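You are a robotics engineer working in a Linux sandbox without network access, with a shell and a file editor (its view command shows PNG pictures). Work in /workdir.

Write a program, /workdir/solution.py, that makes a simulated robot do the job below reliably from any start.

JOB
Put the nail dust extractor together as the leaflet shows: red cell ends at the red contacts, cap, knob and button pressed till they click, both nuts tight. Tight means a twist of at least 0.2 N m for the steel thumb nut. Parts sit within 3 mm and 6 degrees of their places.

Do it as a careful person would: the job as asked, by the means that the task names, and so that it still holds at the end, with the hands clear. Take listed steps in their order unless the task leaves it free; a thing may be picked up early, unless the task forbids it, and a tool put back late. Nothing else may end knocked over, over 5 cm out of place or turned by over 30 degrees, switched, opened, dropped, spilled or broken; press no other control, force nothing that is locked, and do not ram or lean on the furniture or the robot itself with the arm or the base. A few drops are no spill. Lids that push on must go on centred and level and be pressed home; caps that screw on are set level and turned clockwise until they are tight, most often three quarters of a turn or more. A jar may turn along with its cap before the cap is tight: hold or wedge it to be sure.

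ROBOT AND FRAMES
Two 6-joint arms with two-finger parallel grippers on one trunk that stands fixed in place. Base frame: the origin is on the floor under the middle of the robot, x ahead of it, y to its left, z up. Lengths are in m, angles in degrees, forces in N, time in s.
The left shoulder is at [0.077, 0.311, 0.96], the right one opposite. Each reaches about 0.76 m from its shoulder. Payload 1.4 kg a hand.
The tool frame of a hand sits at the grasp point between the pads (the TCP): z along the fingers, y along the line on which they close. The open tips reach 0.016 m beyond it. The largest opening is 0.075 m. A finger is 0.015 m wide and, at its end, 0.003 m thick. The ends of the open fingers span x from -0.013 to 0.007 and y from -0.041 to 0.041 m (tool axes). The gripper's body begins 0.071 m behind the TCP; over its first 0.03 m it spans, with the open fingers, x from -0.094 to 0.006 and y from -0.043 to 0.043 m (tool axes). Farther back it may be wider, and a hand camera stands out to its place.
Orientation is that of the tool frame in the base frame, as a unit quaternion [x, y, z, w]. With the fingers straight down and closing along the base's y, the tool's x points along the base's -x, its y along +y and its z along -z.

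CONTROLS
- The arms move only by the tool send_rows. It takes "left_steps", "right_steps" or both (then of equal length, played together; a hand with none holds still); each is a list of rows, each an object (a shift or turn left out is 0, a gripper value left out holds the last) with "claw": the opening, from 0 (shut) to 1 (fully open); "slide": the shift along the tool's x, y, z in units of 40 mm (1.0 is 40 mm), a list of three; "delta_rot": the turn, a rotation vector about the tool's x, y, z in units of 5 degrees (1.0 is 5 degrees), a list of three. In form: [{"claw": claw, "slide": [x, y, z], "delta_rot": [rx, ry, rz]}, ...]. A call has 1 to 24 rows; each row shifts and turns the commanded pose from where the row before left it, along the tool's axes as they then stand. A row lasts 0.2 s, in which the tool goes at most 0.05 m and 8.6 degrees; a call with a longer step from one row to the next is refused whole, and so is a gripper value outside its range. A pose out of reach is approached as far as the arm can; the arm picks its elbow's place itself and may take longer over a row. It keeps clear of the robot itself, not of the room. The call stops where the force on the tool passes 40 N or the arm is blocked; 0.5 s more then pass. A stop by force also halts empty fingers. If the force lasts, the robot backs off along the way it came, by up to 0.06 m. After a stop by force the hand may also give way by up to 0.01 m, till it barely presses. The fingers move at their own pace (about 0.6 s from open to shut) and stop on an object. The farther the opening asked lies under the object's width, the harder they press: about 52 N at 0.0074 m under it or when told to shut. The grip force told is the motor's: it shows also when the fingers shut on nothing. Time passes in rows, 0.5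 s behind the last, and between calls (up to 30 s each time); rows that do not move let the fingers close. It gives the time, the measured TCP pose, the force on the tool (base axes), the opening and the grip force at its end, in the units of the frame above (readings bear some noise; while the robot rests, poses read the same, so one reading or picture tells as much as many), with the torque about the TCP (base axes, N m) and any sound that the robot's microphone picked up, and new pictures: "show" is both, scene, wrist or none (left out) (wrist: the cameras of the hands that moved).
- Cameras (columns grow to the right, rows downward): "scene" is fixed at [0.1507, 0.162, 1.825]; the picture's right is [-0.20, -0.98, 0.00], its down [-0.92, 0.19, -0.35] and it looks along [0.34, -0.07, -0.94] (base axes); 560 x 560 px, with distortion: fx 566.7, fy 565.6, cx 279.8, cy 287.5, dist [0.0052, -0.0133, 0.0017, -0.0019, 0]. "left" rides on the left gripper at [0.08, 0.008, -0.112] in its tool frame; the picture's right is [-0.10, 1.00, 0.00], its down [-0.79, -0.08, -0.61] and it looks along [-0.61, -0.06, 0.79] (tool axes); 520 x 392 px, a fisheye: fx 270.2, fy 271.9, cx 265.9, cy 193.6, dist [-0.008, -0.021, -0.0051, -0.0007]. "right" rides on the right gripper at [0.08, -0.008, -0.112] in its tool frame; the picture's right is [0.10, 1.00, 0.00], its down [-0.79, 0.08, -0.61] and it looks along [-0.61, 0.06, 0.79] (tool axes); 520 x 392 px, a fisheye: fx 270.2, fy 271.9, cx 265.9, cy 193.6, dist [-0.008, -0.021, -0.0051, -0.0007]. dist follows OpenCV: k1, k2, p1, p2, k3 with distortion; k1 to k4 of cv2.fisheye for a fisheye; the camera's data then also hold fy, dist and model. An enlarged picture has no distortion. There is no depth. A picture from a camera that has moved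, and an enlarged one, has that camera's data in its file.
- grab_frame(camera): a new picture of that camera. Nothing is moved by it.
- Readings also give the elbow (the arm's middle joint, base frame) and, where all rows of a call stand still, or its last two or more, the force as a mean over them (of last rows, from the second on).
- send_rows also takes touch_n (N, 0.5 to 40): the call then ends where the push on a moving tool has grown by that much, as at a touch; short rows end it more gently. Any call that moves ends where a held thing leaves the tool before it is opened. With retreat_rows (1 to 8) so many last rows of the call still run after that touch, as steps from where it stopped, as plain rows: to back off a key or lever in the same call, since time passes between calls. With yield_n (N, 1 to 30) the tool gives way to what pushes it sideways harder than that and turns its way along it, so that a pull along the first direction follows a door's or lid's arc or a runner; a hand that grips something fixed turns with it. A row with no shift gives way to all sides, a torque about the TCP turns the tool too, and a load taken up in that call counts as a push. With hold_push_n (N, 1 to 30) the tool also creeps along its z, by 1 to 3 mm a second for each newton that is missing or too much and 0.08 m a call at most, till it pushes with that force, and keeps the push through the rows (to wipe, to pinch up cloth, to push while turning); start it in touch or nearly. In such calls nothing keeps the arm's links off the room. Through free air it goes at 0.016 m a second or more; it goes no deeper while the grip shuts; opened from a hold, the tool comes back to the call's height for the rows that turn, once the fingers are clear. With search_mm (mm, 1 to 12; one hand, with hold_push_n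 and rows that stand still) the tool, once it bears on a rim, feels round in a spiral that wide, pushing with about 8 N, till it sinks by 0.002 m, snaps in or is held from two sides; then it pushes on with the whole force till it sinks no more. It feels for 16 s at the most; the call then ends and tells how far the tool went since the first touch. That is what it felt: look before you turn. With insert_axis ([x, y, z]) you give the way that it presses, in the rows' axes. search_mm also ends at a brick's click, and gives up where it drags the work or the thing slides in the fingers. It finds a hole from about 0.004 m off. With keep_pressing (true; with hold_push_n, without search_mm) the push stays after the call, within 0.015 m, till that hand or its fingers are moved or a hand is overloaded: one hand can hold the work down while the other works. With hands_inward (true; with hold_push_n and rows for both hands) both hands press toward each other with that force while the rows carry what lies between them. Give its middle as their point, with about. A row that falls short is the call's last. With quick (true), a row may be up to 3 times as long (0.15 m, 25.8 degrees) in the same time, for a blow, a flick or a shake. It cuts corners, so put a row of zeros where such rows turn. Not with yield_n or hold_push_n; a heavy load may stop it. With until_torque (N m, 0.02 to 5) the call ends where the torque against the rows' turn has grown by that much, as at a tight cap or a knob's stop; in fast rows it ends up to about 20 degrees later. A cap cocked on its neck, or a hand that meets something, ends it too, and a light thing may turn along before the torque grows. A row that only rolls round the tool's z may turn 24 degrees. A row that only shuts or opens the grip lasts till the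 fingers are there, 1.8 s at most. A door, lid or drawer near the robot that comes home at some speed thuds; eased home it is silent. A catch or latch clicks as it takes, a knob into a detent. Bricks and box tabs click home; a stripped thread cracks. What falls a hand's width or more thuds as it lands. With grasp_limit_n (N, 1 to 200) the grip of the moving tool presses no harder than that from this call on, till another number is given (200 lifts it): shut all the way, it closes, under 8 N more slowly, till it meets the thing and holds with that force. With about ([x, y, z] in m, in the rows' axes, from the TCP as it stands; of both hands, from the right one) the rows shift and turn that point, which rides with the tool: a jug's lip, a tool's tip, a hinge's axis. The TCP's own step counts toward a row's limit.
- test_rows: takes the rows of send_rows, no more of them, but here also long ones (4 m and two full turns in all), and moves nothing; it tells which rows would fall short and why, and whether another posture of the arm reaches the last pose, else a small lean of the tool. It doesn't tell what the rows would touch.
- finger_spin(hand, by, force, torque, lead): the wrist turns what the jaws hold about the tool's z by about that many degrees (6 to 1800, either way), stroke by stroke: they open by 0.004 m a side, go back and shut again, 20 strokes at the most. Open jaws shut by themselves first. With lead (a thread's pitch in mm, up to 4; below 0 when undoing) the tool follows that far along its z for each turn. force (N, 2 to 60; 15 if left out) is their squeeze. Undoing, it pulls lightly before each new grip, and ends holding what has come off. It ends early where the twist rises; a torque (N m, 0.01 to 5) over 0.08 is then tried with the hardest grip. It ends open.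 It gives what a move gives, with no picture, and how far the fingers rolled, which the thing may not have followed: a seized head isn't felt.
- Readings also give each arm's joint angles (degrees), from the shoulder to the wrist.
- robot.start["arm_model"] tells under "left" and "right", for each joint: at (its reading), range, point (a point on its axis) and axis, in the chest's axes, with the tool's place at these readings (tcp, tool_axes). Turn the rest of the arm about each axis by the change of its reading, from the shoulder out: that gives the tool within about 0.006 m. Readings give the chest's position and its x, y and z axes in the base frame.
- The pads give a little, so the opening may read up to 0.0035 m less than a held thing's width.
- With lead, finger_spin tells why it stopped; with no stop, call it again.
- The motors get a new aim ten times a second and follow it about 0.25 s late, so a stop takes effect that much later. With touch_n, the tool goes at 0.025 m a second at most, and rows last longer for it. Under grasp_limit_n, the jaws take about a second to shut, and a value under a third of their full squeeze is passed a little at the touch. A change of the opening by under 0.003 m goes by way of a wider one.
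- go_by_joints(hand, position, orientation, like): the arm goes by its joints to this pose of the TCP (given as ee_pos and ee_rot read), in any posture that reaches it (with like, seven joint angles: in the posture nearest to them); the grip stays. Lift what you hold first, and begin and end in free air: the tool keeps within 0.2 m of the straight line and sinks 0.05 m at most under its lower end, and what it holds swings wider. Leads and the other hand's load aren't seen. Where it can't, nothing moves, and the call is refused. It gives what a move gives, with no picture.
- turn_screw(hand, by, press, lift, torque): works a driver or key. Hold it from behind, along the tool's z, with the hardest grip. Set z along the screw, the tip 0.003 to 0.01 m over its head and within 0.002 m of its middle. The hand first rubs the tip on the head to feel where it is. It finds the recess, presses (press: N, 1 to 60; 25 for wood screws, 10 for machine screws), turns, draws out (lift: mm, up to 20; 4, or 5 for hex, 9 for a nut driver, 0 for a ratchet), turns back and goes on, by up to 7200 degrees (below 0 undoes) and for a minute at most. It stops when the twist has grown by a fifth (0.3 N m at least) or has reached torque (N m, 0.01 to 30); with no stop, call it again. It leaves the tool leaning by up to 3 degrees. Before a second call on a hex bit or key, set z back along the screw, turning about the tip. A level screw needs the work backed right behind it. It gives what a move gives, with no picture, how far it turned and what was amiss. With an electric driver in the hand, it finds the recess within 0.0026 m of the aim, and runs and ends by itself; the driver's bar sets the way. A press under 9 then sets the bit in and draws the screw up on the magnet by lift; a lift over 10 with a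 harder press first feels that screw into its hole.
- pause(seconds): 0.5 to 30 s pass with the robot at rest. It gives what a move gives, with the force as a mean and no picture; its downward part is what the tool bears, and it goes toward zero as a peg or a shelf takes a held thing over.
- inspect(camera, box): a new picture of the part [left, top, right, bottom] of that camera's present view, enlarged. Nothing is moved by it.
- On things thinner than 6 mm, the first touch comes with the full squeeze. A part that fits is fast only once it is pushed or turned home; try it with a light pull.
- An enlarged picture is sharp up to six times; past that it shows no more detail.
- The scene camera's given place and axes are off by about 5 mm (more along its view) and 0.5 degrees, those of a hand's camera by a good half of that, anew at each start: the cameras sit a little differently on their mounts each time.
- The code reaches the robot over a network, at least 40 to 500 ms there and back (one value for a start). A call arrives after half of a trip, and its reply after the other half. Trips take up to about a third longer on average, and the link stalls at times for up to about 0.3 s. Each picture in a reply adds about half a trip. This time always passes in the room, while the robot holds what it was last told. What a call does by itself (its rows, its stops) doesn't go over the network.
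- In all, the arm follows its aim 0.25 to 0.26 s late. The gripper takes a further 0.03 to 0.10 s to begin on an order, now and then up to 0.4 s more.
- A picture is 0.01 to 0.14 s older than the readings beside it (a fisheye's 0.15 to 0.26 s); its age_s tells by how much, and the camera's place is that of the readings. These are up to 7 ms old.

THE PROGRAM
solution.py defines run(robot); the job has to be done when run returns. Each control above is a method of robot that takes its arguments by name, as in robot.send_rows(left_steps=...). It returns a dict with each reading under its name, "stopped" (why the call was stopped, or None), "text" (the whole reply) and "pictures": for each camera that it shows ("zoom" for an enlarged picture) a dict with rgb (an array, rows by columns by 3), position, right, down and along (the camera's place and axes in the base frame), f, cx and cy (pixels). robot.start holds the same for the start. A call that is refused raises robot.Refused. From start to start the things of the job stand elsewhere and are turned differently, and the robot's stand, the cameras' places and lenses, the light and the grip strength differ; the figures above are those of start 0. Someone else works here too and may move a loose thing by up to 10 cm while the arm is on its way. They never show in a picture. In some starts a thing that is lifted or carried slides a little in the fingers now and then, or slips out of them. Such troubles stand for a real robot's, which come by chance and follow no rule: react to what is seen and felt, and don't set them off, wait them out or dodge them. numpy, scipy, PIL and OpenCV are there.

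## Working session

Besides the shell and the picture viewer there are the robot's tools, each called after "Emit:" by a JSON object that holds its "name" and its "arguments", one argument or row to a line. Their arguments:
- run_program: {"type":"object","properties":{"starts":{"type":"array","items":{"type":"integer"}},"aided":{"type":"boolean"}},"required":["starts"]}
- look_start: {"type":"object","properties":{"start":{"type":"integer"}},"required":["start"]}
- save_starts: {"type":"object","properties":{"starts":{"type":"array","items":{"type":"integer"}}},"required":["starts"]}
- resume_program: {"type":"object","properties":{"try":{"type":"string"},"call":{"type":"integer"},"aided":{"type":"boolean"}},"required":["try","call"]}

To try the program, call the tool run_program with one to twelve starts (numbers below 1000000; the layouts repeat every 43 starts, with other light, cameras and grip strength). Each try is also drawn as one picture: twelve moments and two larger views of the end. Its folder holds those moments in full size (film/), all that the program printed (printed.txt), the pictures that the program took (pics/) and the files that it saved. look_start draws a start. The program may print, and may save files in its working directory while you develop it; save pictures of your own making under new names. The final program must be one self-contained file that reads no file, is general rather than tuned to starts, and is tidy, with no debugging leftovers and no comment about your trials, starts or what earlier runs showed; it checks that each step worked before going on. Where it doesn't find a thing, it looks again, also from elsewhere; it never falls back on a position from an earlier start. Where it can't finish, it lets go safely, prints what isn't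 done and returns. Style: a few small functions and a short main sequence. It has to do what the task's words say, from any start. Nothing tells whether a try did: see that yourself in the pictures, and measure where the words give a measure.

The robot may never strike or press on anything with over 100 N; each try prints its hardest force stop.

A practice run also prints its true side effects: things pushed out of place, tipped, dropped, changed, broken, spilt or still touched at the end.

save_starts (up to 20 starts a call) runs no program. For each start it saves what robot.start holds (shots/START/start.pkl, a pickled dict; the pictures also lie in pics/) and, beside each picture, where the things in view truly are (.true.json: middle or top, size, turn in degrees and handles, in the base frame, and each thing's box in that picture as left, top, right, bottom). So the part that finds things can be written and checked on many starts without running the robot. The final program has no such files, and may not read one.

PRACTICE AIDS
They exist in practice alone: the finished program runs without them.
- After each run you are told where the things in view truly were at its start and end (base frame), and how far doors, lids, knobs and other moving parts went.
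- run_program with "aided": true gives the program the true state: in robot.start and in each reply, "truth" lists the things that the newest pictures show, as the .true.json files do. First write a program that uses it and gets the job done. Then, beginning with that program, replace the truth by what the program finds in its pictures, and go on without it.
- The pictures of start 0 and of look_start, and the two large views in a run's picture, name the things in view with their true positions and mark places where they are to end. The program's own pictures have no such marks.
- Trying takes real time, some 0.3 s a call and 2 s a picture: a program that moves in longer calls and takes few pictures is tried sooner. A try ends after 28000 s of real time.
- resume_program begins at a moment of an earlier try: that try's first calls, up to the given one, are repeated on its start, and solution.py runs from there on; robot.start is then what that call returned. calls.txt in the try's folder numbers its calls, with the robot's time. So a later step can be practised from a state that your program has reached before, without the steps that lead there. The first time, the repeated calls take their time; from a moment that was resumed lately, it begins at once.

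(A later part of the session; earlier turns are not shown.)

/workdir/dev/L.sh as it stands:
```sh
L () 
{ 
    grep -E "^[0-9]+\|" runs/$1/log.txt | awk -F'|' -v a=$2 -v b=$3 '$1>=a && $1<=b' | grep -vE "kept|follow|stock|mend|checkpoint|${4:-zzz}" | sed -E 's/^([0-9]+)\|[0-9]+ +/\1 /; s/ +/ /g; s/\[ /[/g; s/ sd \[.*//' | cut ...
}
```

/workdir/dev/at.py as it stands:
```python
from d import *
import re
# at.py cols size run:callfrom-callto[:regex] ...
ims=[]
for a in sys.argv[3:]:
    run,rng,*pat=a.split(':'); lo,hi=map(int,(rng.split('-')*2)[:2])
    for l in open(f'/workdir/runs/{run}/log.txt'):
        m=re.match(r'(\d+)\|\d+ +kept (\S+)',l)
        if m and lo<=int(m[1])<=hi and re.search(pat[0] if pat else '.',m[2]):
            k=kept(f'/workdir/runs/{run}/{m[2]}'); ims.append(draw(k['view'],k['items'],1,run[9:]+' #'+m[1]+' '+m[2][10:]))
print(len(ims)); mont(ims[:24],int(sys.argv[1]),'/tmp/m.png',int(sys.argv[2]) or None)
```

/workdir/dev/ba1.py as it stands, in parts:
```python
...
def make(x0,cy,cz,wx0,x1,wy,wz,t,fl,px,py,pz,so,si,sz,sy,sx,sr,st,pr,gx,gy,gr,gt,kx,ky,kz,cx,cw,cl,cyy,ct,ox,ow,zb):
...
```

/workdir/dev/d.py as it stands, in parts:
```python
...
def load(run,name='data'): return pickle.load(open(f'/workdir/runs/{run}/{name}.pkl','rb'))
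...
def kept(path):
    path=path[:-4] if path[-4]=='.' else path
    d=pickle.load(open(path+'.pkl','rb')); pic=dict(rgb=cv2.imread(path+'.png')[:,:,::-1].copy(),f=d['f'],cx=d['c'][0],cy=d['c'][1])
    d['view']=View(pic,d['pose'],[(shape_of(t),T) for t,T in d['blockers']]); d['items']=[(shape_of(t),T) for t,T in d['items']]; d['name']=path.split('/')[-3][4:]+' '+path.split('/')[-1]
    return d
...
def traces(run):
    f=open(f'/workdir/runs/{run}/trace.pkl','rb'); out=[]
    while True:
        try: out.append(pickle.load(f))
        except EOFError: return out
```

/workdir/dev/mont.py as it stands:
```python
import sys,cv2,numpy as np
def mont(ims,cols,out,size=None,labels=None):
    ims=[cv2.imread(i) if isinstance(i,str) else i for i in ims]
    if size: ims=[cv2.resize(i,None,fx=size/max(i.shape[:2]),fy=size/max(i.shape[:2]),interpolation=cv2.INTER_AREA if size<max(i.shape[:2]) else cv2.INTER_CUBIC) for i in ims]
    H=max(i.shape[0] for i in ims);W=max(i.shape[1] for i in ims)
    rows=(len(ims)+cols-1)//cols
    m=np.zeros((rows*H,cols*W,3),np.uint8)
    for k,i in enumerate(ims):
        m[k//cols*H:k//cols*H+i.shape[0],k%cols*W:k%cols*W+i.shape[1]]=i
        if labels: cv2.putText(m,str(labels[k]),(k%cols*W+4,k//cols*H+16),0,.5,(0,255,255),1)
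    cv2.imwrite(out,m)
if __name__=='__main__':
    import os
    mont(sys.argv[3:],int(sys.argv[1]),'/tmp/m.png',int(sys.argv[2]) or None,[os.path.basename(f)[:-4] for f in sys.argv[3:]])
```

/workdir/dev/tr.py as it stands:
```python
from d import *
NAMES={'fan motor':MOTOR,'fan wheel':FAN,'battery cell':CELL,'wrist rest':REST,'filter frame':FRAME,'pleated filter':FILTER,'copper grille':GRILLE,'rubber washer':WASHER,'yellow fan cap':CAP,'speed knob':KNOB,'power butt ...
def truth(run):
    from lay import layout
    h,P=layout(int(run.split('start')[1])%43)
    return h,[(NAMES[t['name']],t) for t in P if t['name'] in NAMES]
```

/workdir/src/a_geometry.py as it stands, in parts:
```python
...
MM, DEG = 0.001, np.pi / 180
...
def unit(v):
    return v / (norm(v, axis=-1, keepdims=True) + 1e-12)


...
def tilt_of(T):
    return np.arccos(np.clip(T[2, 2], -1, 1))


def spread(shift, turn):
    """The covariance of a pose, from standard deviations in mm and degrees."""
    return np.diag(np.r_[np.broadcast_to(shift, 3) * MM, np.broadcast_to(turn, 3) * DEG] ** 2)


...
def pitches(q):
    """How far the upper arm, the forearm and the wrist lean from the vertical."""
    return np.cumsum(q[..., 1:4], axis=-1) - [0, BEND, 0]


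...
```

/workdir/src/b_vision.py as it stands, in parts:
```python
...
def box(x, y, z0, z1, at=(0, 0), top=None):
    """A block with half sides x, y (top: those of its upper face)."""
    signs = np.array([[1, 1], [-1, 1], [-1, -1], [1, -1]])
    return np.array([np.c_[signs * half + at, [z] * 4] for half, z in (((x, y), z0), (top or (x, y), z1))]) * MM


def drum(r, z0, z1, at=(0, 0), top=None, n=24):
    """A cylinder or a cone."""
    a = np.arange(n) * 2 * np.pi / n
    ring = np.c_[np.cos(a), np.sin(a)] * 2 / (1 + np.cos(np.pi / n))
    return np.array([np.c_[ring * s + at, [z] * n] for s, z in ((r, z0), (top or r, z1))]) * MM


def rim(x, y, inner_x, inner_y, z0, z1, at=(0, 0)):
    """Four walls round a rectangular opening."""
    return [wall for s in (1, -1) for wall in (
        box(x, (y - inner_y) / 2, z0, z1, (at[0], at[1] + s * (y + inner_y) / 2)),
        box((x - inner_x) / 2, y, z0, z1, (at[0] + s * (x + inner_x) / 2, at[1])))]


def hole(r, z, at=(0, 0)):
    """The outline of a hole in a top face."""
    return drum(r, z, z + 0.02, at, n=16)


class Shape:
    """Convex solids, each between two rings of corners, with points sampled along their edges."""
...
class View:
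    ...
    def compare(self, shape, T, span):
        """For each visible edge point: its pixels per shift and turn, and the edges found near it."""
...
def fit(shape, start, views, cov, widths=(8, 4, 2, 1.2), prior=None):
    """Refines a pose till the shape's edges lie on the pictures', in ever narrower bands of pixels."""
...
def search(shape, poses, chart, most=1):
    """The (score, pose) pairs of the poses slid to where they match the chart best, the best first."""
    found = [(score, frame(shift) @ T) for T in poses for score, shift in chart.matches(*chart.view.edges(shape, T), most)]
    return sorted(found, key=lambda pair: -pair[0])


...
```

View /tmp/m.png

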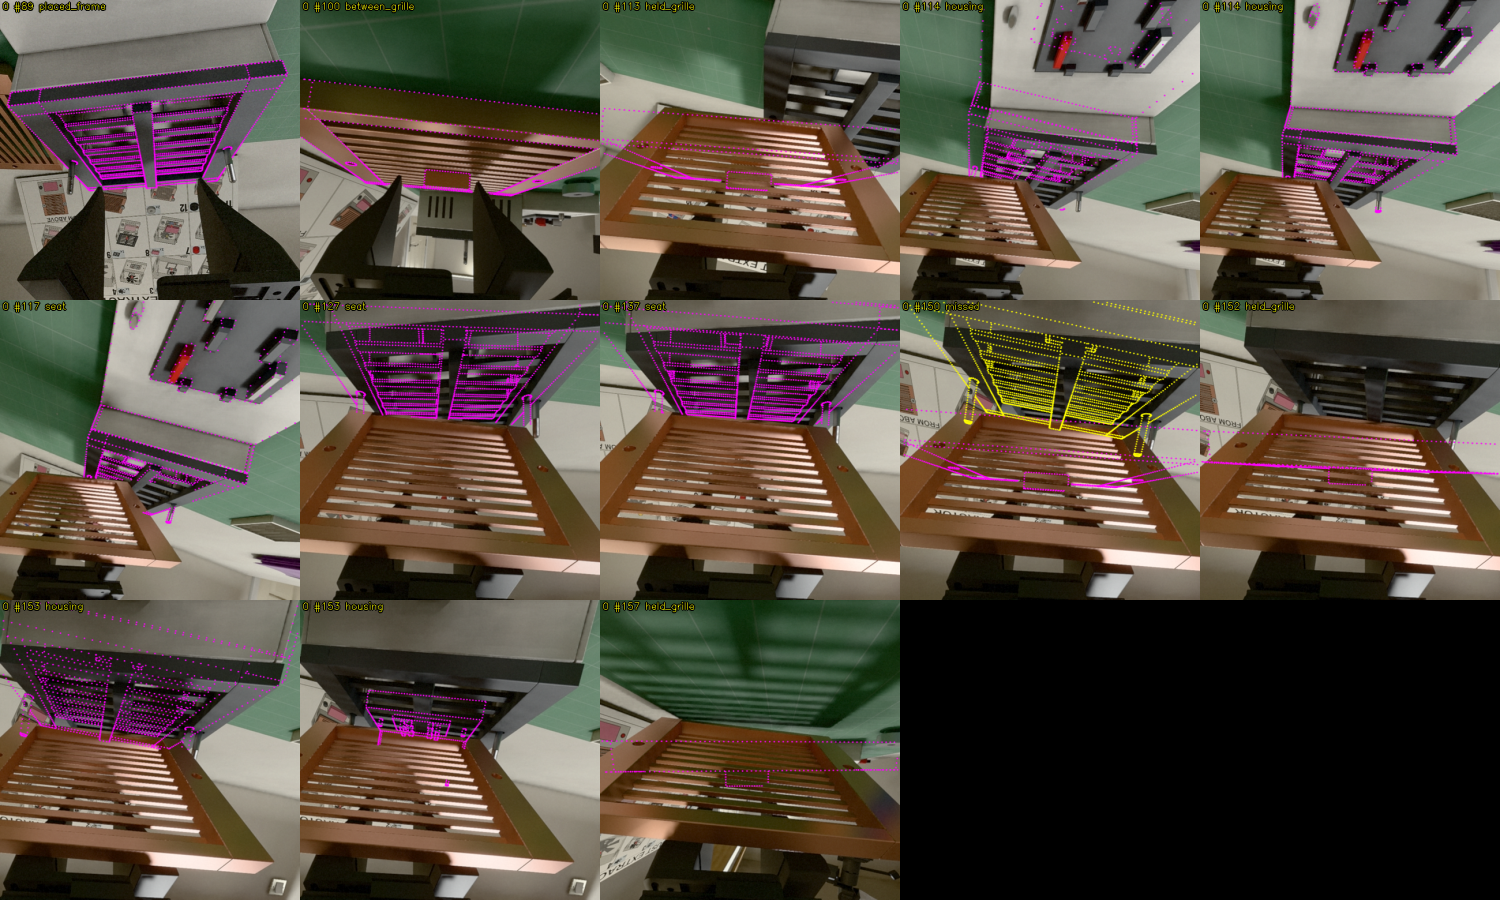

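```bash
cd /workdir; awk -F'|' '$1>=89 && $1<=113' runs/016_start0/log.txt | grep -E "follow|mend|sink|between|above|TEXT" | grep -v kept | sed -E 's/^([0-9]+)\|[0-9]+ +/\1 /; s/ +/ /g; s/\[ /[/g; s/ sd \[.*//' | cut -c1-140 | head -40; cat dev/tr.py | tail -n +6 | head; grep -n "def traces" -A6 dev/d.py
```

```text
91 follow [0.14 0.81 0.26 -0.45 0.05 0.08] [5.61 -7.11 8.23 2.76 -2.01 -3.22] [0.29 2.18 0.59 1.7 1.31 1.02] 103.54
94 follow [0.06 -0.51 0.71 -0.18 0.1 -0.41] [0.26 6.29 -2.5 0.06 -0.4 0.38] [0.66 0.75 0.22 1.34 1.22 1.15] 32.70
96 follow [0.03 -0.41 0.26 -0.37 -0.01 -0.51] [0.26 5.02 3.1 -6.26 0.02 0.1 ] [0.66 0.45 1.22 1.99 1.34 1.15] 35.54
97 above grille 0.71 [-1.46 -0.24 -1.19 0.58 -0.23 -0.08]
99 follow [0.07 -0.68 0.8 0.16 -0.15 0.1 ] [-0.02 1.03 3.76 -4.19 0. -0.35] [0.65 0.23 1.38 2.21 1.34 0.92] 40.50
100 between grille 0.70 [-2.05 -0.44 -0.05 0.76 -0.41 -0.1 ]
100 mend 0 [0. 0.2 0. 1.35 -0.03 0.01] tilt [-0.1 -0.8] dz -3.03 [1.15 1.05 0.85]
101 mend 1 [0. 0.82 0. 0.7 0.22 0.02] tilt [-0.31 -1.17] dz -8.00 [0.93 1.05 0.85]
102 mend 2 [0. 1.79 0. 0.09 0.16 0.02] tilt [-0.24 -1.53] dz -16.86 [0.35 1.05 0.85]
103 sink 1.79 [-0. 0.47 -0.28 0.04 -0.05 0.01]
104 mend 0 [0. 1.51 0. 0.17 0.17 0.01] tilt [-0.25 -1.53] dz -14.27 [0.35 1.05 0.85]
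105 sink 1.51 [-0. 0.62 -0.04 0.32 0. -0. ]
106 mend 0 [0. 1.04 0. -0.3 0.12 -0.02] tilt [-0.19 -1.38] dz -9.49 [0.35 1.05 0.85]
107 mend 1 [0. 0.71 0. 0.22 0.17 -0. ] tilt [-0.26 -1.25] dz -6.66 [0.78 1.05 0.85]
108 sink 0.71 [-0.01 0.05 -0.11 -0.23 -0. -0.03]
112 follow [1.84 1.96 -2. -7.04 5.8 -3.54] [0.99 -0.4 2.57 -2.74 -2.05 -2.87] [0.66 2.11 1.86 2.12 1.22 0.92] 40.71
    return h,[(NAMES[t['name']],t) for t in P if t['name'] in NAMES]
31:def traces(run):
32-    f=open(f'/workdir/runs/{run}/trace.pkl','rb'); out=[]
33-    while True:
34-        try: out.append(pickle.load(f))
35-        except EOFError: return out
```

```bash
cd /workdir/dev; cat > la.py <<'E'
from d import *
import re
F=[];SK=[]
for run in sorted(glob.glob('/workdir/runs/016_*')):
    run=run.split('/')[-1]; tr={t['n']:t for t in traces(run)}; s=int(run.split('start')[1]); prev=None
    for l in open(f'/workdir/runs/{run}/log.txt'):
        m=re.match(r'(\d+)\|\d+ +(follow|sink) (.*)',l)
        if not m: continue
        n=int(m[1]); v=np.array([float(x) for x in re.findall(r'-?\d+\.?\d*',m[3])]); t=tr.get(n)
        if t is None: continue
        if m[2]=='follow': F.append((s,t['side']=='left',t['q']/DEG,v[:6],v[6:12],v[12:18]))
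        else: SK.append((s,t['side']=='left',t['q']/DEG,v[0],v[1:7],t['lag'][int(v[0]>0),1]/DEG))
q=np.array([f[2] for f in F]); err=np.array([f[3] for f in F]); last=np.array([f[4] for f in F]); used=np.array([f[5] for f in F]); S=np.array([f[0]*2+f[1] for f in F])
real=used+np.sign(last)*err; P=np.sin(pitches(q*DEG))
if __name__=='__main__':
  for j in range(6):
    for sg in (-1,1):
        out=[]
        for lo,hi in ((30,42),(42,50),(50,60),(60,80),(80,170)):
            m=(last[:,j]*sg>.6)&(q[:,2]>lo)&(q[:,2]<=hi)&(np.abs(err).max(1)<3)
            out.append('%3d %5.2f/%.2f'%(m.sum(),np.median(real[m,j]),1.48*np.median(np.abs(real[m,j]-np.median(real[m,j])))) if m.sum() else ' '*14)
        print(j,'%+d'%sg,' | '.join(out))
  for lo,hi in ((30,45),(45,55),(55,70),(70,170)):
    v=np.array([(k[5]+k[3]-k[4][1],k[4][2],k[4][3],k[4][1]-k[3]) for k in SK if lo<k[2][2]<=hi and k[3]>.3])
    print('sink',lo,hi,len(v),np.percentile(v[:,0],[10,25,50,75,90]),'elbow',np.percentile(v[:,1],[10,50,90]),'err',np.percentile(v[:,3],[10,50,90]))
E
python la.py
```

```text
0 -1  13  0.54/0.12 |  14  0.54/0.10 |  41  0.74/0.37 |  39  0.61/0.15 |  73  0.62/0.18
0 +1  11  0.64/0.16 |  19  0.51/0.09 |  37  0.55/0.21 |  41  0.58/0.13 |  75  0.61/0.13
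1 -1  10  2.43/0.47 |  13  2.41/0.59 |  57  2.37/0.30 |  63  2.14/0.27 | 142  1.46/0.38
1 +1  32  1.35/0.66 |  47  1.55/0.44 |  70  1.58/0.44 | 122  1.59/0.30 | 135  1.30/0.28
2 -1  27  1.25/1.26 |  35  1.19/0.74 |  77  1.23/0.77 |  62  1.44/0.50 |  28  1.34/0.27
2 +1  15  0.52/0.52 |  33  0.37/0.59 |  68  0.78/0.98 | 133  0.86/0.41 | 250  0.86/0.26
3 -1  19  1.28/0.46 |  39  1.38/0.55 |  69  1.23/0.40 | 123  1.41/0.34 | 178  1.37/0.27
3 +1  23  1.26/0.62 |  27  1.25/0.40 |  72  1.34/0.57 |  53  1.34/0.27 |  66  1.19/0.47
4 -1   8  1.63/0.33 |   7  1.16/0.16 |  12  1.19/0.16 |  15  1.19/0.28 |  35  1.26/0.19
4 +1  12  1.21/0.30 |   8  1.23/0.41 |  34  1.85/0.41 |  12  1.16/0.36 |  29  1.15/0.12
5 -1  10  1.08/0.13 |   8  1.15/0.23 |  10  0.91/0.13 |  13  0.99/0.15 |  73  0.93/0.21
5 +1  10  1.30/0.45 |  11  1.41/0.28 |  42  2.36/0.95 |  17  1.12/0.24 |  59  0.93/0.25
sink 30 45 6 [0.92 1.   1.17 1.47 2.26] elbow [-1.01 -0.12 -0.03] err [-1.35 -0.77  0.29]
sink 45 55 18 [1.38 1.63 1.8  1.92 1.95] elbow [-0.07  0.12  0.34] err [-0.62 -0.32 -0.16]
sink 55 70 55 [1.37 1.6  1.8  1.98 2.11] elbow [0.   0.15 0.36] err [-0.44 -0.28  0.01]
sink 70 170 64 [1.15 1.22 1.46 1.66 1.91] elbow [-0.01  0.01  0.1 ] err [-0.44 -0.14  0.08]
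```

```bash
cd /workdir/dev; cat > la2.py <<'E'
from la import *
def rob(X,y):
    w=np.ones(len(y))
    for _ in range(15):
        c=np.linalg.lstsq(X*w[:,None],y*w,rcond=None)[0]; r=y-X@c; w=1/np.sqrt(1+(r/.3)**2)
    return c,r
mad=lambda r:1.48*np.median(np.abs(r-np.median(r)))
reach=P@[.264,.252,.074]
for j in range(6):
    for sg in (-1,1):
        m=(last[:,j]*sg>.6)&(q[:,2]>45)&(np.abs(err).max(1)<3)
        X=np.c_[np.ones(m.sum()),P[m]] if j in(1,2,3) else np.ones((m.sum(),1))
        c,r=rob(X,real[m,j]); per=np.array([np.median(r[S[m]==s]) if (S[m]==s).sum()>5 else np.nan for s in range(24)])
        r2=r-np.nan_to_num(per)[S[m]]
        c2,r3=rob(np.c_[np.ones(m.sum()),reach[m]],real[m,j]); c3,r4=rob(np.c_[np.ones(m.sum()),reach[m],np.minimum(np.abs(last[m,j]),8)],real[m,j])
        print(j,sg,m.sum(),c,'mad now %.2f model %.2f per-arm sd %.2f left %.2f'%(mad(err[m,j]),mad(r),np.nanstd(per),mad(r2)),'| reach',c2,'%.2f'%mad(r3),'| speed',c3,'%.2f'%mad(r4))
k=[k for k in SK if k[3]>.3 and k[2][2]>42]; X=np.array([[1,np.sin(pitches(x[2]*DEG))@[.264,.252,.074]] for x in k]); y=np.array([x[5]+x[3]-x[4][1] for x in k]); s=np.array([x[0]*2+x[1] for x in k])
c,r=rob(X,y); per={i:np.median(r[s==i]) for i in set(s) if (s==i).sum()>4}; print('sink',c,mad(r),np.array(list(per.values())),mad(r-[per.get(i,0) for i in s])); print(np.percentile(reach,[5,50,95]))
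E
python la2.py
```

```text
0 -1 160 [0.61] mad now 0.16 model 0.19 per-arm sd 0.19 left 0.15 | reach [0.46 0.43] 0.21 | speed [ 0.63  0.3  -0.02] 0.21
0 1 165 [0.6] mad now 0.15 model 0.15 per-arm sd 0.08 left 0.13 | reach [ 0.7 -0.3] 0.14 | speed [ 0.75 -0.36 -0.01] 0.14
1 -1 272 [0.2  1.24 1.15 0.22] mad now 0.55 model 0.25 per-arm sd 0.12 left 0.23 | reach [0.19 4.62] 0.24 | speed [ 0.28  4.47 -0.01] 0.25
1 1 356 [0.37 0.78 0.63 0.21] mad now 0.35 model 0.28 per-arm sd 0.11 left 0.26 | reach [0.3  2.85] 0.27 | speed [ 0.32  2.83 -0.  ] 0.27
2 -1 188 [ 0.86  0.3   0.3  -0.1 ] mad now 0.53 model 0.59 per-arm sd 0.22 left 0.53 | reach [0.97 0.87] 0.58 | speed [ 0.99  0.91 -0.01] 0.60
2 1 476 [ 0.88 -0.13  0.03 -0.04] mad now 0.43 model 0.35 per-arm sd 0.12 left 0.36 | reach [ 1.02 -0.49] 0.35 | speed [ 1.04 -0.52 -0.  ] 0.35
3 -1 400 [ 1.85  0.13 -0.62  0.15] mad now 0.35 model 0.32 per-arm sd 0.13 left 0.29 | reach [1.27 0.26] 0.32 | speed [1.09 0.33 0.03] 0.33
3 1 205 [ 2.64  0.38 -1.57 -0.05] mad now 0.33 model 0.38 per-arm sd 0.23 left 0.29 | reach [0.8  1.28] 0.41 | speed [0.83 0.82 0.03] 0.39
4 -1 66 [1.22] mad now 0.16 model 0.22 per-arm sd 0.12 left 0.16 | reach [ 1.37 -0.42] 0.20 | speed [ 1.37 -0.4  -0.  ] 0.20
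4 1 80 [1.29] mad now 0.13 model 0.32 per-arm sd 0.31 left 0.17 | reach [0.59 1.97] 0.30 | speed [0.49 1.62 0.1 ] 0.22
5 -1 100 [0.93] mad now 0.26 model 0.21 per-arm sd 0.11 left 0.17 | reach [0.92 0.01] 0.21 | speed [ 0.88 -0.14  0.02] 0.18
5 1 124 [1.03] mad now 0.51 model 0.48 per-arm sd 0.66 left 0.25 | reach [0.38 1.96] 0.47 | speed [-0.37  3.14  0.15] 0.53
sink [0.5  2.68] 0.22437407423232175 [-0.01  0.02 -0.03 -0.1   0.05  0.08 -0.05 -0.01 -0.01 -0.05] 0.21804617688138886
[0.24 0.43 0.51]
```

```bash
cd /workdir; . dev/L.sh; W=100 L 016_start1 215 341 "TEXT|sink|relocated|above|between|TRUTH [^b]|housing|seat 0" | sed -E 's/battery //' | head -50; cd dev; python at.py 5 300 016_start1:215-341:'placed|miss' 016_start3:189-307:'placed|miss|reloc' 016_start11:53-66:reloc
```

```text
215 placed cap 0.75 [-0.71 0.7 1.48 -0.03 -0.19 -0.56]
215 ===== cell
215 plan cell right seat cost 1.07 tilt 0.00 14 38 24 [10. 31. 119. 29. -0. 81.] [44. 50. 75. 55. 3.
228 settled [0.38 -0.5 -0.09 0.25 0. -0.48]
229 closed 13.00 14
232 TRUTH cell (0.384, -0.016, 0.815) 91.00 1 
232 held cell 0.73 [-0.01 0.6 -1.36 0.67 0.28 -0.49]
235 TRUTH cell (0.386, -0.018, 0.799) 90.00 2 
238 TRUTH cell (0.384, -0.017, 0.798) 91.00 1 
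244 at [-1.1 -0.39 6.65 0.09 0.84 0.15]
245 push 6 [-0.23 0.13 -7.1 0.28 0.17 -0.1 ] [-1.7, -2.5, 5.1]
246 at [-0.51 -0.19 0.49 0.35 0.75 0.02]
249 push 6 [-0.5 0.2 -1.86 0.18 0.28 -0.08] [3.4, 4.0, 7.8]
250 at [-0.75 0.4 0.56 0.09 0.17 -0.16]
250 at [-0.75 0.4 0.56 0.09 0.17 -0.16]
255 TRUTH cell (0.383, -0.019, 0.784) 91.00 0 
256 placed cell 0.73 [-1.08 -1.66 3.91 0.19 0.58 -0.06]
256 plan cell right seat cost 0.83 tilt 10.00 14 38 24 [41. 42. 87. 44. 11. 47.] [41. 43. 87. 43. 10
273 settled [0.28 1.39 1.5 0.29 -0.02 0.05]
274 closed 12.70 14
276 TRUTH cell (0.385, -0.015, 0.813) 91.00 3 
276 held cell 0.72 [0.14 2.32 -1.57 -0.51 -0.35 0.46]
279 TRUTH cell (0.385, -0.015, 0.797) 91.00 3 
283 TRUTH cell (0.384, -0.016, 0.796) 91.00 3 
286 at [1.41 1.05 12.14 -0.3 -0.57 0.18]
287 push 6 [-0.5 -0.36 -1.46 -0.09 0.1 0.07] [4.6, 3.4, 8.0]
288 at [1.05 1.04 11.82 -0.3 -0.56 0.19]
289 TRUTH cell (0.384, -0.016, 0.794) 91.00 3 
291 TRUTH cell (0.383, -0.017, 0.805) 91.00 3 
291 held cell 0.73 [0.08 0.16 0.07 0.87 -0.68 -0.06]
294 TRUTH cell (0.387, -0.015, 0.797) 91.00 3 
299 TRUTH cell (0.385, -0.016, 0.797) 91.00 2 
302 at [1.5 0.76 11.85 0.02 -0.24 -0.15]
303 push 6 [-0.6 -0.43 -1.24 -0.11 0.17 0.07] [0.9, 0.1, 7.2]
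304 at [1.35 0.76 11.92 0.04 -0.21 -0.15]
305 TRUTH cell (0.384, -0.016, 0.794) 91.00 2 
307 TRUTH cell (0.383, -0.017, 0.806) 91.00 2 
307 held cell 0.73 [-0.02 -0.02 0.14 0.35 0.19 -0.04]
310 TRUTH cell (0.386, -0.014, 0.796) 90.00 3 
313 TRUTH cell (0.385, -0.014, 0.796) 90.00 3 
316 at [1.76 2.56 12.06 0.17 -0.38 -0.34]
317 push 6 [-0.86 -0.23 -1.41 -0.09 0.15 0.09] [2.6, 3.4, 7.7]
318 at [1.49 2.92 11.92 0.22 -0.37 -0.25]
319 TRUTH cell (0.384, -0.015, 0.794) 90.00 3 
321 TRUTH cell (0.384, -0.015, 0.807) 90.00 2 
321 held cell 0.73 [0.01 -0.09 0.2 0.29 -0.14 0.03]
324 TRUTH cell (0.385, -0.017, 0.795) 91.00 2 
328 TRUTH cell (0.384, -0.017, 0.795) 91.00 2 
331 at [-0.71 -2.52 4.16 -0.94 0.33 0.12]
331 at [-0.71 -2.52 4.16 -0.94 0.33 0.12]
17
```

View /tmp/m.png

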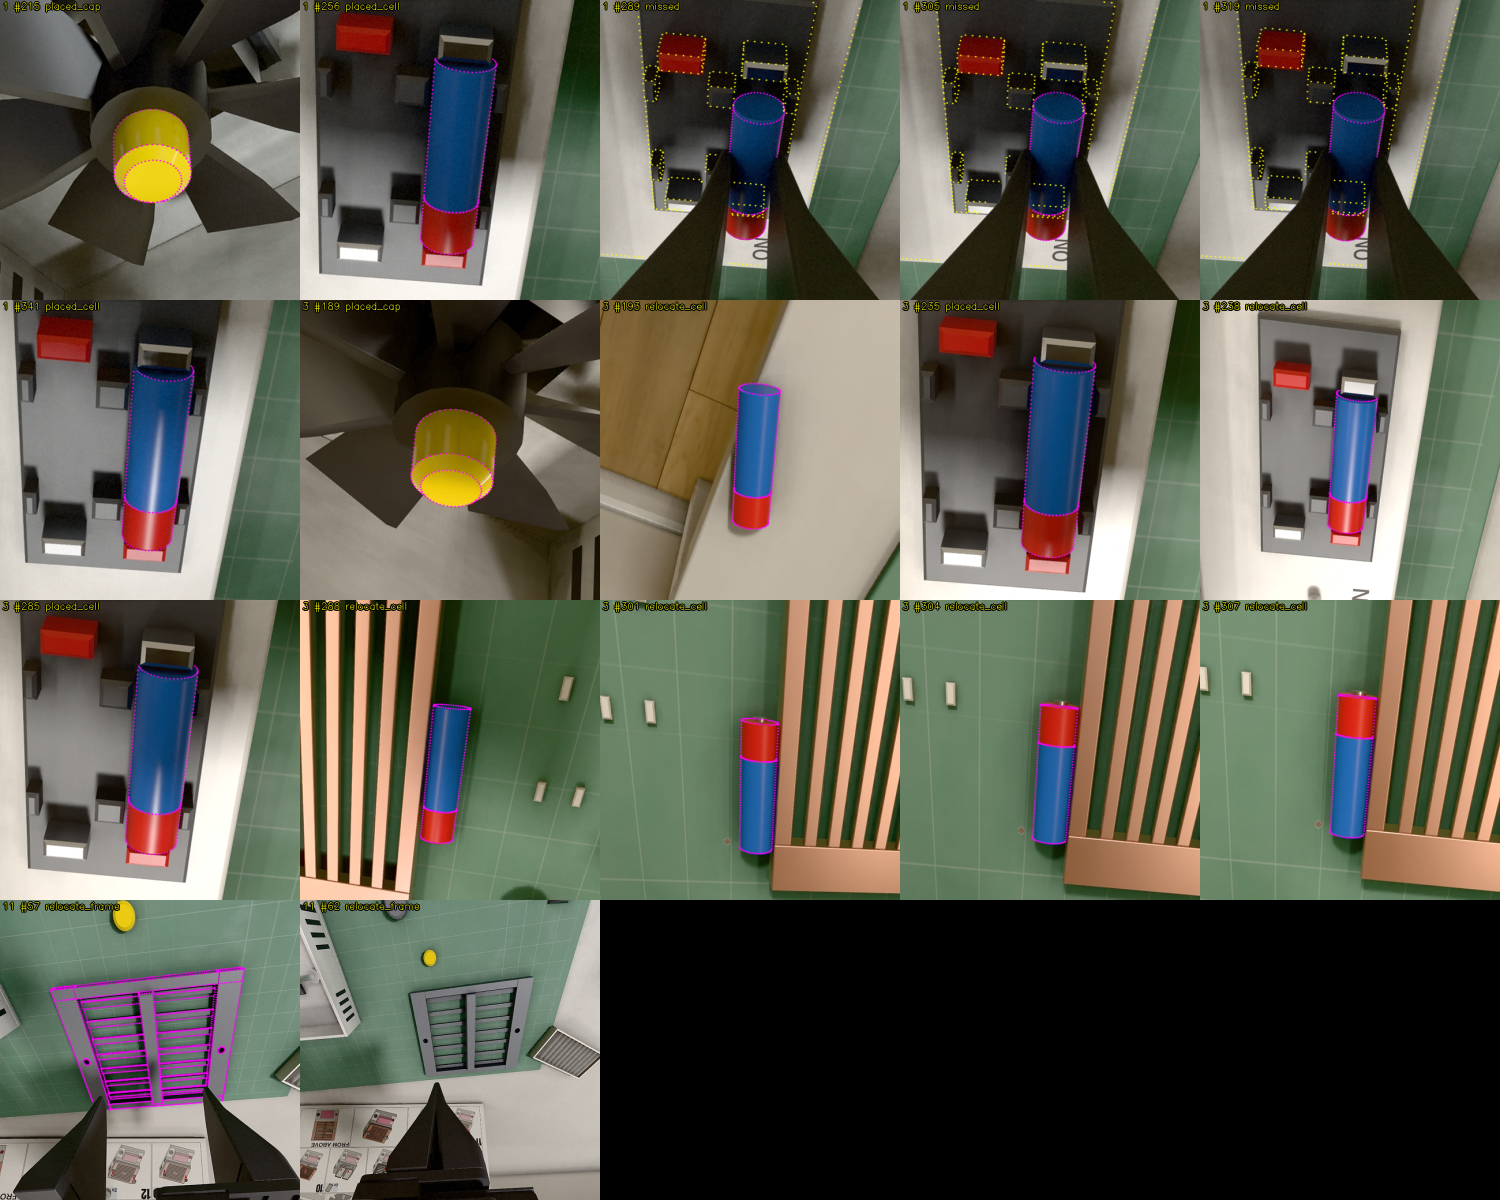

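```bash
cd /workdir/dev; sed -n 20,30p d.py; sed -n '/^def fit/,/^class Chart/p' ../src/b_vision.py; cat > cl.py <<'E'
from d import *
def cell(x0,x1,x2,r=7): return Shape([s[..., [2, 0, 1]] + [0, 0, 7 * MM] for s in (drum(r, x0, x1), drum(r, x1, x2))],MM)
files=[f[:-4] for f in sorted(glob.glob('/workdir/runs/01[46]_*/views/*_cell.pkl')) if any(t in f for t in('above','between','held'))]
print(len(files)); K=[kept(f) for f in files]
for p in [(-24.3,11.3,23.7),(-24.8,11.3,23.7),(-23.8,11.3,23.7),(-23.3,11.3,23.7),(-24.3,11.3,24.2),(-24.3,11.3,23.2),(-23.8,11.3,23.2),(-23.8,11.3,24.2)]:
    sh=cell(*p); R=[]
    for k in K:
        T=k['items'][0][1]; f=fit(sh,T,[k['view']],spread(5,4),(3,2,1.5,1.2)); R.append([f.support,(f.pose-T)[:3,3]@unit(T[:3,3]-k['view'].eye)*1e3,tilt_of(f.pose)/DEG])
    print(p,np.mean(R,0).round(3).tolist())
E
python cl.py
```

```text
def shape_of(tag):
    if tag is None: return None
    if isinstance(tag,tuple): return gripper_shape(tag[1]) if tag[0]=='gripper' else STEPS[tag[1]].guide if tag[0]=='guide' else _sol(tag[1])
    if tag=='mat': return MAT
    return {'housing':HOUSING,'fingers':OPEN_FINGERS}.get(tag) or [k for k in _S.KINDS if k.name==tag][0].shape
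def kept(path):
    path=path[:-4] if path[-4]=='.' else path
    d=pickle.load(open(path+'.pkl','rb')); pic=dict(rgb=cv2.imread(path+'.png')[:,:,::-1].copy(),f=d['f'],cx=d['c'][0],cy=d['c'][1])
    d['view']=View(pic,d['pose'],[(shape_of(t),T) for t,T in d['blockers']]); d['items']=[(shape_of(t),T) for t,T in d['items']]; d['name']=path.split('/')[-3][4:]+' '+path.split('/')[-1]
    return d
def views(run,pat='*'): return [kept(f) for f in sorted(glob.glob(f'/workdir/runs/{run}/views/{pat}.pkl'))]
def fit(shape, start, views, cov, widths=(8, 4, 2, 1.2), prior=None):
    """Refines a pose till the shape's edges lie on the pictures', in ever narrower bands of pixels."""
    T, prior, firm = start, start if prior is None else prior, inv(cov)
    for width in widths:
        found = [c for c in (view.compare(shape, T, int(2.5 * width + 3)) for view in views) if c]
        if not found:
            return Fit(start, 0.0, cov)
        J, places, strengths = map(np.concatenate, zip(*found))
        step = np.zeros(6)
        for _ in range(6):
            votes = strengths * np.exp(-0.5 * ((places - (J @ step)[:, None]) / width) ** 2)
            total = votes.sum(1) + 1e-9
            trust = total / (total + 0.25)
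            weight = trust / (width ** 2 * max(2, len(J) / 120))
            info = (J.T * weight) @ J + firm
            step = np.linalg.solve(info, J.T @ (weight * (votes * places).sum(1) / total) - firm @ offset(T, prior))
        T = moved(T, step)
    return Fit(T, trust.mean(), inv(info))


class Chart:
26
(-24.3, 11.3, 23.7) [0.71, -0.049, 2.388]
(-24.8, 11.3, 23.7) [0.715, 0.916, 2.368]
(-23.8, 11.3, 23.7) [0.701, -1.049, 2.584]
(-23.3, 11.3, 23.7) [0.684, -2.091, 2.721]
(-24.3, 11.3, 24.2) [0.691, 0.376, 3.174]
(-24.3, 11.3, 23.2) [0.708, -0.518, 2.511]
(-23.8, 11.3, 23.2) [0.709, -1.388, 2.618]
(-23.8, 11.3, 24.2) [0.683, -0.577, 3.223]
```

```bash
cd /workdir/dev; cat > pf.py <<'E'
from d import *
from scipy.optimize import minimize
def sharp(sh,k,T):
    f=fit(sh,T,[k['view']],spread(5,4),(3,2,1.5,1.2)); J,pl,st=k['view'].compare(sh,f.pose,5)
    return (st*np.exp(-.5*(pl/1.0)**2)).max(1).mean(), (f.pose-T)[:3,3]@unit(T[:3,3]-k['view'].eye)*1e3
def tune(name,make,p0,tags=('above','between','held'),n=16,step=.3):
    files=[f[:-4] for f in sorted(glob.glob(f'/workdir/runs/01[46]_*/views/*_{name}.pkl')) if any(t in f for t in tags)]
    K=[kept(f) for f in files[::max(len(files)//n,1)]]; K=[k for k in K if sharp(make(*p0),k,k['items'][0][1])[0]>.3]
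    def ev(p): sh=make(*p); return np.mean([sharp(sh,k,k['items'][0][1]) for k in K],0)
    p=np.array(p0,float); base=ev(p); first=base
    for it in range(3):
        for i in range(len(p)):
            a,b=(ev(p+s*step*np.eye(len(p))[i])[0] for s in (-1,1)); c=a+b-2*base[0]
            p[i]+=np.clip((a-b)/(2*c) if c<0 else np.sign(b-a),-1.5,1.5)*step; base=ev(p)
    print(name,len(K),p0,'->',p.round(2).tolist(),first.round(3).tolist(),base.round(3).tolist(),flush=True)
M={'cell':(lambda x0,x2: Shape([s[..., [2, 0, 1]] + [0, 0, 7 * MM] for s in (drum(7, x0, 11.3), drum(7, 11.3, x2))],MM),(-24.3,23.7)),
 'nut':(lambda h0,rh: Shape([drum(10.5, 0, h0), drum(12.78, h0, 13), hole(rh, 13)], MM),(4,3.07)),
 'washer':(lambda h,rh: Shape([drum(9.5, 0, h), hole(rh, h)], MM),(8,3.4)),
 'cap':(lambda h,c,r: Shape([drum(8, 0, h - c), drum(8, h - c, h, top=r)], MM),(12,2.1,5.9)),
 'filter':(lambda x,h,wx,wy: Shape([*rim(x, 27, x-wx, 27-wy, 0, h), box(58, 26, 0, 11)]),(59.2,15.4,2.5,2.2)),
 'motor':(lambda h,r,d,s: Shape([box(19, 19, 0, h), drum(r, h, d), drum(2.45, d, s, n=16)]),(16.8,12,18.7,44.4))}
for n in sys.argv[1:]: tune(n,*M[n])
E
(python pf.py cell nut washer & python pf.py cap filter motor; wait); cd ..; for k in motor fan cap cell knob button wrist frame filter grille washer nut; do echo -n "$k: "; cat runs/016_*/log.txt | grep -E " placed $k" | sed -E 's/.*placed [a-z ]+//; s/ sd.*//; s/\[//; s/\]//' | awk '{printf "%.2f(%.1f %.1f %.1f) ", $1,$2,$3,$4}'; echo; done
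```

```text
cap 19 (12, 2.1, 5.9) -> [12.0, 2.07, 5.87] [0.601, 0.007] [0.583, -0.071]
cell 26 (-24.3, 23.7) -> [-24.62, 23.59] [0.669, -0.049] [0.687, 0.463]
nut 23 (4, 3.07) -> [3.74, 3.35] [0.386, -1.437] [0.499, -0.779]
washer 17 (8, 3.4) -> [8.04, 3.42] [0.577, 0.037] [0.581, 0.181]
filter 18 (59.2, 15.4, 2.5, 2.2) -> [59.05, 15.18, 2.56, 2.09] [0.694, 0.263] [0.707, 0.089]
motor 8 (16.8, 12, 18.7, 44.4) -> [16.79, 11.98, 18.77, 44.03] [0.681, 0.1] [0.692, 0.056]
motor: 0.71(-1.0 0.5 2.0) 0.66(0.1 -0.1 1.4) 
fan: 0.67(-0.2 0.2 -0.2) 0.66(-0.5 -0.1 0.2) 
cap: 0.75(-0.7 0.7 1.5) 0.74(-0.6 -0.1 1.1) 
cell: 0.73(-1.1 -1.7 3.9) 0.70(-0.6 -0.4 1.4) 0.71(0.1 -0.3 2.9) 0.75(-0.2 -2.1 4.9) 0.73(-1.1 -0.9 3.0) 
knob: 0.65(-1.2 0.4 2.4) 
button: 0.72(-0.4 0.5 1.4) 
wrist: 0.57(-0.9 -0.0 1.6) 
frame: 0.63(-0.1 0.7 1.6) 0.60(-0.7 0.8 2.2) 0.62(-0.5 -0.3 1.8) 0.59(-0.2 0.8 1.0) 0.60(-0.7 -0.3 3.4) 0.59(-0.3 -0.2 1.0) 
filter: 0.75(-0.3 -0.2 1.5) 0.67(-8.3 -0.4 5.4) 0.22(0.4 0.1 6.5) 
grille: 0.69(0.0 0.0 0.1) 0.66(-1.2 -1.3 0.6) 0.71(0.2 -0.8 0.2) 
washer: 0.74(0.0 0.0 -0.2) 0.74(-0.2 0.2 0.2) 0.74(-0.2 0.2 0.2) 0.61(-0.4 0.0 -0.2) 0.72(0.3 -0.4 -0.5) 0.59(-1.2 1.0 0.1) 
nut: 
```

```bash
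cd /workdir/dev; cat > bias.py <<'E'
from d import *
import re,collections
R=collections.defaultdict(list)
for run in sorted(glob.glob('/workdir/runs/%s_*'%sys.argv[1])):
    at=None; hv=None
    for l in open(run+'/log.txt'):
        if '===== ' in l: kind=l.split('===== ')[1].strip(); at=None
        m=re.search(r'kept (\S+held\S+)',l)
        if m: hv=m[1]
        if re.search(r'\| *\d+ +at \[',l): at=np.array([float(x) for x in re.findall(r'-?\d+\.?\d*',l.split('at')[1])])
        if (' placed ' in l) and 'kept' not in l and at is not None:
            d=pickle.load(open(f'{run}/{hv}.pkl','rb')); s=unit((d['items'][0][1]-d['pose'])[:3,3]*[1,1,0]); c=np.cross([0,0,1],s)
            R[kind].append([at[:3]@s,at[:3]@c,at[2]]); at=None
for k,v in R.items(): print(k,' '.join('(%.1f %.1f %.1f)'%tuple(x) for x in v))
E
python bias.py 016
```

```text
frame (-1.1 0.0 0.5) (-0.8 0.6 0.8) (-0.1 -0.4 0.7) (-1.5 0.9 0.1) (-1.1 -0.8 -0.7) (-0.1 0.3 0.3)
motor (-1.9 -0.7 1.2) (-0.9 -1.1 1.6)
fan (-1.3 -0.7 2.2) (-3.0 -0.1 -0.1)
cap (-1.0 0.2 0.9) (-0.9 1.1 0.8)
cell (0.5 0.7 0.6) (-1.3 0.8 2.0) (0.5 -0.4 2.1) (-0.5 -0.5 0.8) (-0.3 0.4 0.6)
knob (-1.2 -0.2 0.1)
button (-0.7 0.6 1.3)
wrist rest (0.5 0.8 1.1)
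grille (-0.1 -0.9 0.1) (-1.4 -0.2 -1.4) (-0.3 -0.7 -0.3)
washer (0.2 0.4 1.4) (-1.1 -1.5 1.3) (0.5 -0.7 0.2) (-0.4 -0.7 0.7) (1.5 -0.3 1.2) (0.6 0.8 1.6)
```

```bash
cd /workdir; cat > dev/sup.py <<'E'
import re,glob,sys,collections,numpy as np
R=collections.defaultdict(list)
for f in glob.glob('/workdir/runs/%s_*/log.txt'%sys.argv[1]):
    for l in open(f):
        m=re.match(r'\d+\|\d+ (relocated|above|between|held|placed) ([a-z ]+) (\d\.\d+)',l)
        if m: R[m[2],m[1]].append(float(m[3]))
for k in sorted({k for k,_ in R}):
    print('%-10s'%k,' | '.join('%s %s'%(t[:3],' '.join('%d'%(100*x) for x in (sorted(R[k,t])[:3]+[np.median(R[k,t])]))) for t in ('relocated','above','between','held','placed') if R[k,t]))
E
python dev/sup.py 016; . dev/L.sh; W=120 L 016_start3 285 307 "TEXT|TRUTH|sink" | head -20; W=120 L 016_start9 229 250 "TEXT|TRUTH|sink" | head;  W=120 L 016_start1 145 159 "TEXT|TRUTH|sink" | head
```

```text
button     rel 65 65 | abo 73 73 | bet 70 70 | hel 66 66 | pla 72 72
cap        rel 72 73 74 74 | abo 73 73 75 74 | bet 68 69 68 | hel 68 69 70 69 | pla 74 75 74
cell       rel 47 54 55 65 | abo 68 70 71 71 | bet 71 72 73 73 | hel 69 72 73 73 | pla 70 71 73 73
fan        rel 56 61 59 | abo 63 64 63 | bet 62 64 63 | hel 65 69 67 | pla 66 67 66
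filter     rel 46 64 66 74 | abo 57 70 72 73 | bet 56 72 72 73 | hel 55 70 70 71 | pla 22 67 75 67
frame      rel 59 59 60 61 | abo 23 60 61 62 | bet 56 57 57 57 | hel 57 57 59 60 | pla 59 59 60 60
grille     rel 54 59 63 67 | abo 54 56 64 71 | bet 67 69 70 70 | hel 44 47 47 67 | pla 66 69 71 69
knob       rel 68 68 68 | abo 65 65 | bet 59 59 | hel 64 64 | pla 65 65
motor      rel 55 63 59 | abo 72 74 73 | bet 67 71 69 | hel 67 68 67 | pla 66 71 68
nut        rel 51 57 57 63 | abo 38 43 46 61 | bet 4 5 6 31 | hel 50 52 53 53
washer     rel 55 56 64 70 | abo 61 62 63 64 | bet 53 53 56 56 | hel 41 44 52 58 | pla 59 61 72 73
wrist rest rel 52 52 | abo 50 50 | bet 49 49 | hel 51 51 | pla 56 56
285 placed cell 0.73 [-1.08 -0.86 3. 1.02 -0. -0.07]
285 ===== cell
285 plan cell right shove cost 8.70 tilt 9.81 0 0 0 [15. 48. 87. 35. 0. 74.] [7. 46. 92. 33. 2. 82.]
288 relocated cell 0.66 [-1.33 -0.61 1.1 0.89 3.63 0.87] z 748.14 tilt 3.23
290 above cell 0.70 [-0.48 0.63 -0.74 0.13 -0.11 0.18]
294 settled [0.16 0.98 -0.16 -0.15 0.21 0. ]
296 plan cell right shove cost 8.80 tilt 9.58 0 0 0 [-12. 47. 90. 34. 2. -80.] [-4. 45. 93. 32. 1. -88.]
301 relocated cell 0.65 [-2.32 -4.8 -0.81 1.04 8.7 0.08] z 746.22 tilt 8.30
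301 plan cell right shove cost 8.66 tilt 8.30 0 0 0 [-12. 55. 73. 52. 1. -80.] [-4. 53. 77. 50. 1. -87.]
304 relocated cell 0.56 [1.13 -2.34 -2.7 -3.2 -14.25 0.59] z 743.52 tilt 6.78
304 plan cell right shove cost 8.68 tilt 6.78 0 0 0 [-12. 56. 72. 52. 1. -79.] [-5. 54. 76. 51. 1. -87.]
307 relocated cell 0.54 [2.01 1.01 0.73 0.84 -14.49 1.07] z 744.25 tilt 20.62
307 GIVEN UP the cell cannot be taken
307 DONE
229 placed washer 0.72 [0.29 -0.44 -0.52 -0.25 0.13 -1.93]
229 ===== washer
229 plan washer right shove cost 4.08 tilt 2.81 0 0 0 [25. 20. 137. 24. 1. 34.] [39. 21. 136. 24. 1. 20.]
234 relocated washer 0.75 [-0.21 -0.52 2.76 -2.84 0.27 -0.02] z 745.42 tilt 0.42
236 above washer 0.63 [-1.79 0.37 -0.18 0.24 0.18 -0.46]
245 settled [-0.43 0.35 0.56 -0.58 0.41 -0.32]
247 plan washer right seat cost 2.88 tilt 5.00 19 35 24 [40. 16. 144. 14. 5. 33.] [26. 49. 66. 61. 1. 3.]
250 relocated washer 0.74 [12.24 -35.67 -3.54 -1.14 0.95 0.03] z 739.12 tilt 1.61
250 plan washer right rest cost 5.22 tilt 15.00 19 43 43 [20. 33. 125. 37. 6. -21.] [17. 52. 84. 59. 1. -3.]
145 placed fan 0.67 [-0.16 0.18 -0.23 -0.15 -0.45 -0.46]
145 ===== cap
145 plan cap left shove cost 6.39 tilt 5.32 0 0 0 [-22. 47. 88. 43. -3. -2.] [-14. 43. 95. 39. -3. -10.]
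148 relocated cap 0.74 [-2.09 1.77 2.98 4.52 3.16 -0.02] z 745.90 tilt 0.25
150 above cap 0.75 [-1.44 -0.98 0.03 0.49 0.36 1.2 ]
154 settled [-0.04 -0.42 0.61 0.02 -0.04 0.2 ]
156 plan cap left shove cost 6.05 tilt 5.32 0 0 0 [-10. 42. 98. 38. -3. -14.] [-19. 45. 92. 41. -3. -6.]
159 relocated cap 0.76 [12.35 -14.76 2.57 4.64 3.09 -0. ] z 745.48 tilt 0.25
159 plan cap left seat cost 2.04 tilt 25.00 16 40 21 [-13. 28. 124. 0. -3. 4.] [-34. 55. 63. 35. -0. 10.]
```

```bash
cd /workdir; . dev/L.sh; W=150 L 016_start9 362 508 "housing|closed|settled|sink|above|relocated|between|^[0-9|]* nut nut|TEXT|TRUTH|seat 0|guide" | awk 'NR<14||NR>32' | sed -E 's/ lag \[[^]]*\]//' | cut -c1-130 | head -40; grep -E "=====|DONE|GIVEN" runs/016_start9/log.txt runs/016_start1/log.txt -h| tr '\n' ' '
```

```text
362 plan nut left seat cost 1.24 tilt 15.00 25.50 49.50 41.50 [-59. 60. 63. 42. -5. -14.] [-33. 44. 71. 51. 7. 33.]
378 held nut 0.53 [0.36 0.02 0.6 -0.45 -0.22 0.62]
395 at [-0.58 0.09 12.46 -0.07 0.47 0.04]
396 push 5 [-0.44 0.47 -1.3 0.09 0.19 0.02] [-0.4, -0.9, 7.7]
397 at [-0.9 -0.51 12.55 -0.06 0.45 -0.06]
398 held nut 0.50 [0.42 0.06 0.05 0.05 -0.08 0.53]
398 at [-0.48 -0.45 12.6 -0.02 0.37 -0.06]
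398 strokes 135 180 5.00
400 twist 135 19 [-1.26 0.48 -9.08 -0.66 0.54 -134.47] M [0.1, 0.07, 0.0] [-0.06, 0.1, 0.12] F [-11.8, 6.2, -0
401 at [-0.71 -0.56 4.45 -0.27 0.25 -134.64]
406 stroke 0 height 4.73 [-0.17 1.22 4.73 -0.48 0.27 0. ] hand [0.35 5.56 1.11 0.64 -0.64 -0.5 ]
409 twist 180 25 [-1.03 0.99 0.1 -0.65 -0.16 -179.28] M [0.05, -0.04, -0.08] [-0.21, -0.09, 0.09] F [10.2, -7.1
416 stroke 1 height 4.00 [-0.18 1.34 4. -0.4 0.11 0. ] hand [-1.08 0.08 0.01 0.09 0.26 -0.6 ]
35|6 ===== frame 117|26 ===== grille 152|28 ===== washer 229|34 ===== washer 317|73 ===== nut 508|171 GIVEN UP wall clock 1185.80 35|6 ===== motor 99|27 ===== fan 145|29 ===== cap 215|40 ===== cell 341|48 ===== cell 383|52 ===== knob 425|62 ===== button 467|63 ===== wrist rest 512|66 DONE 
```

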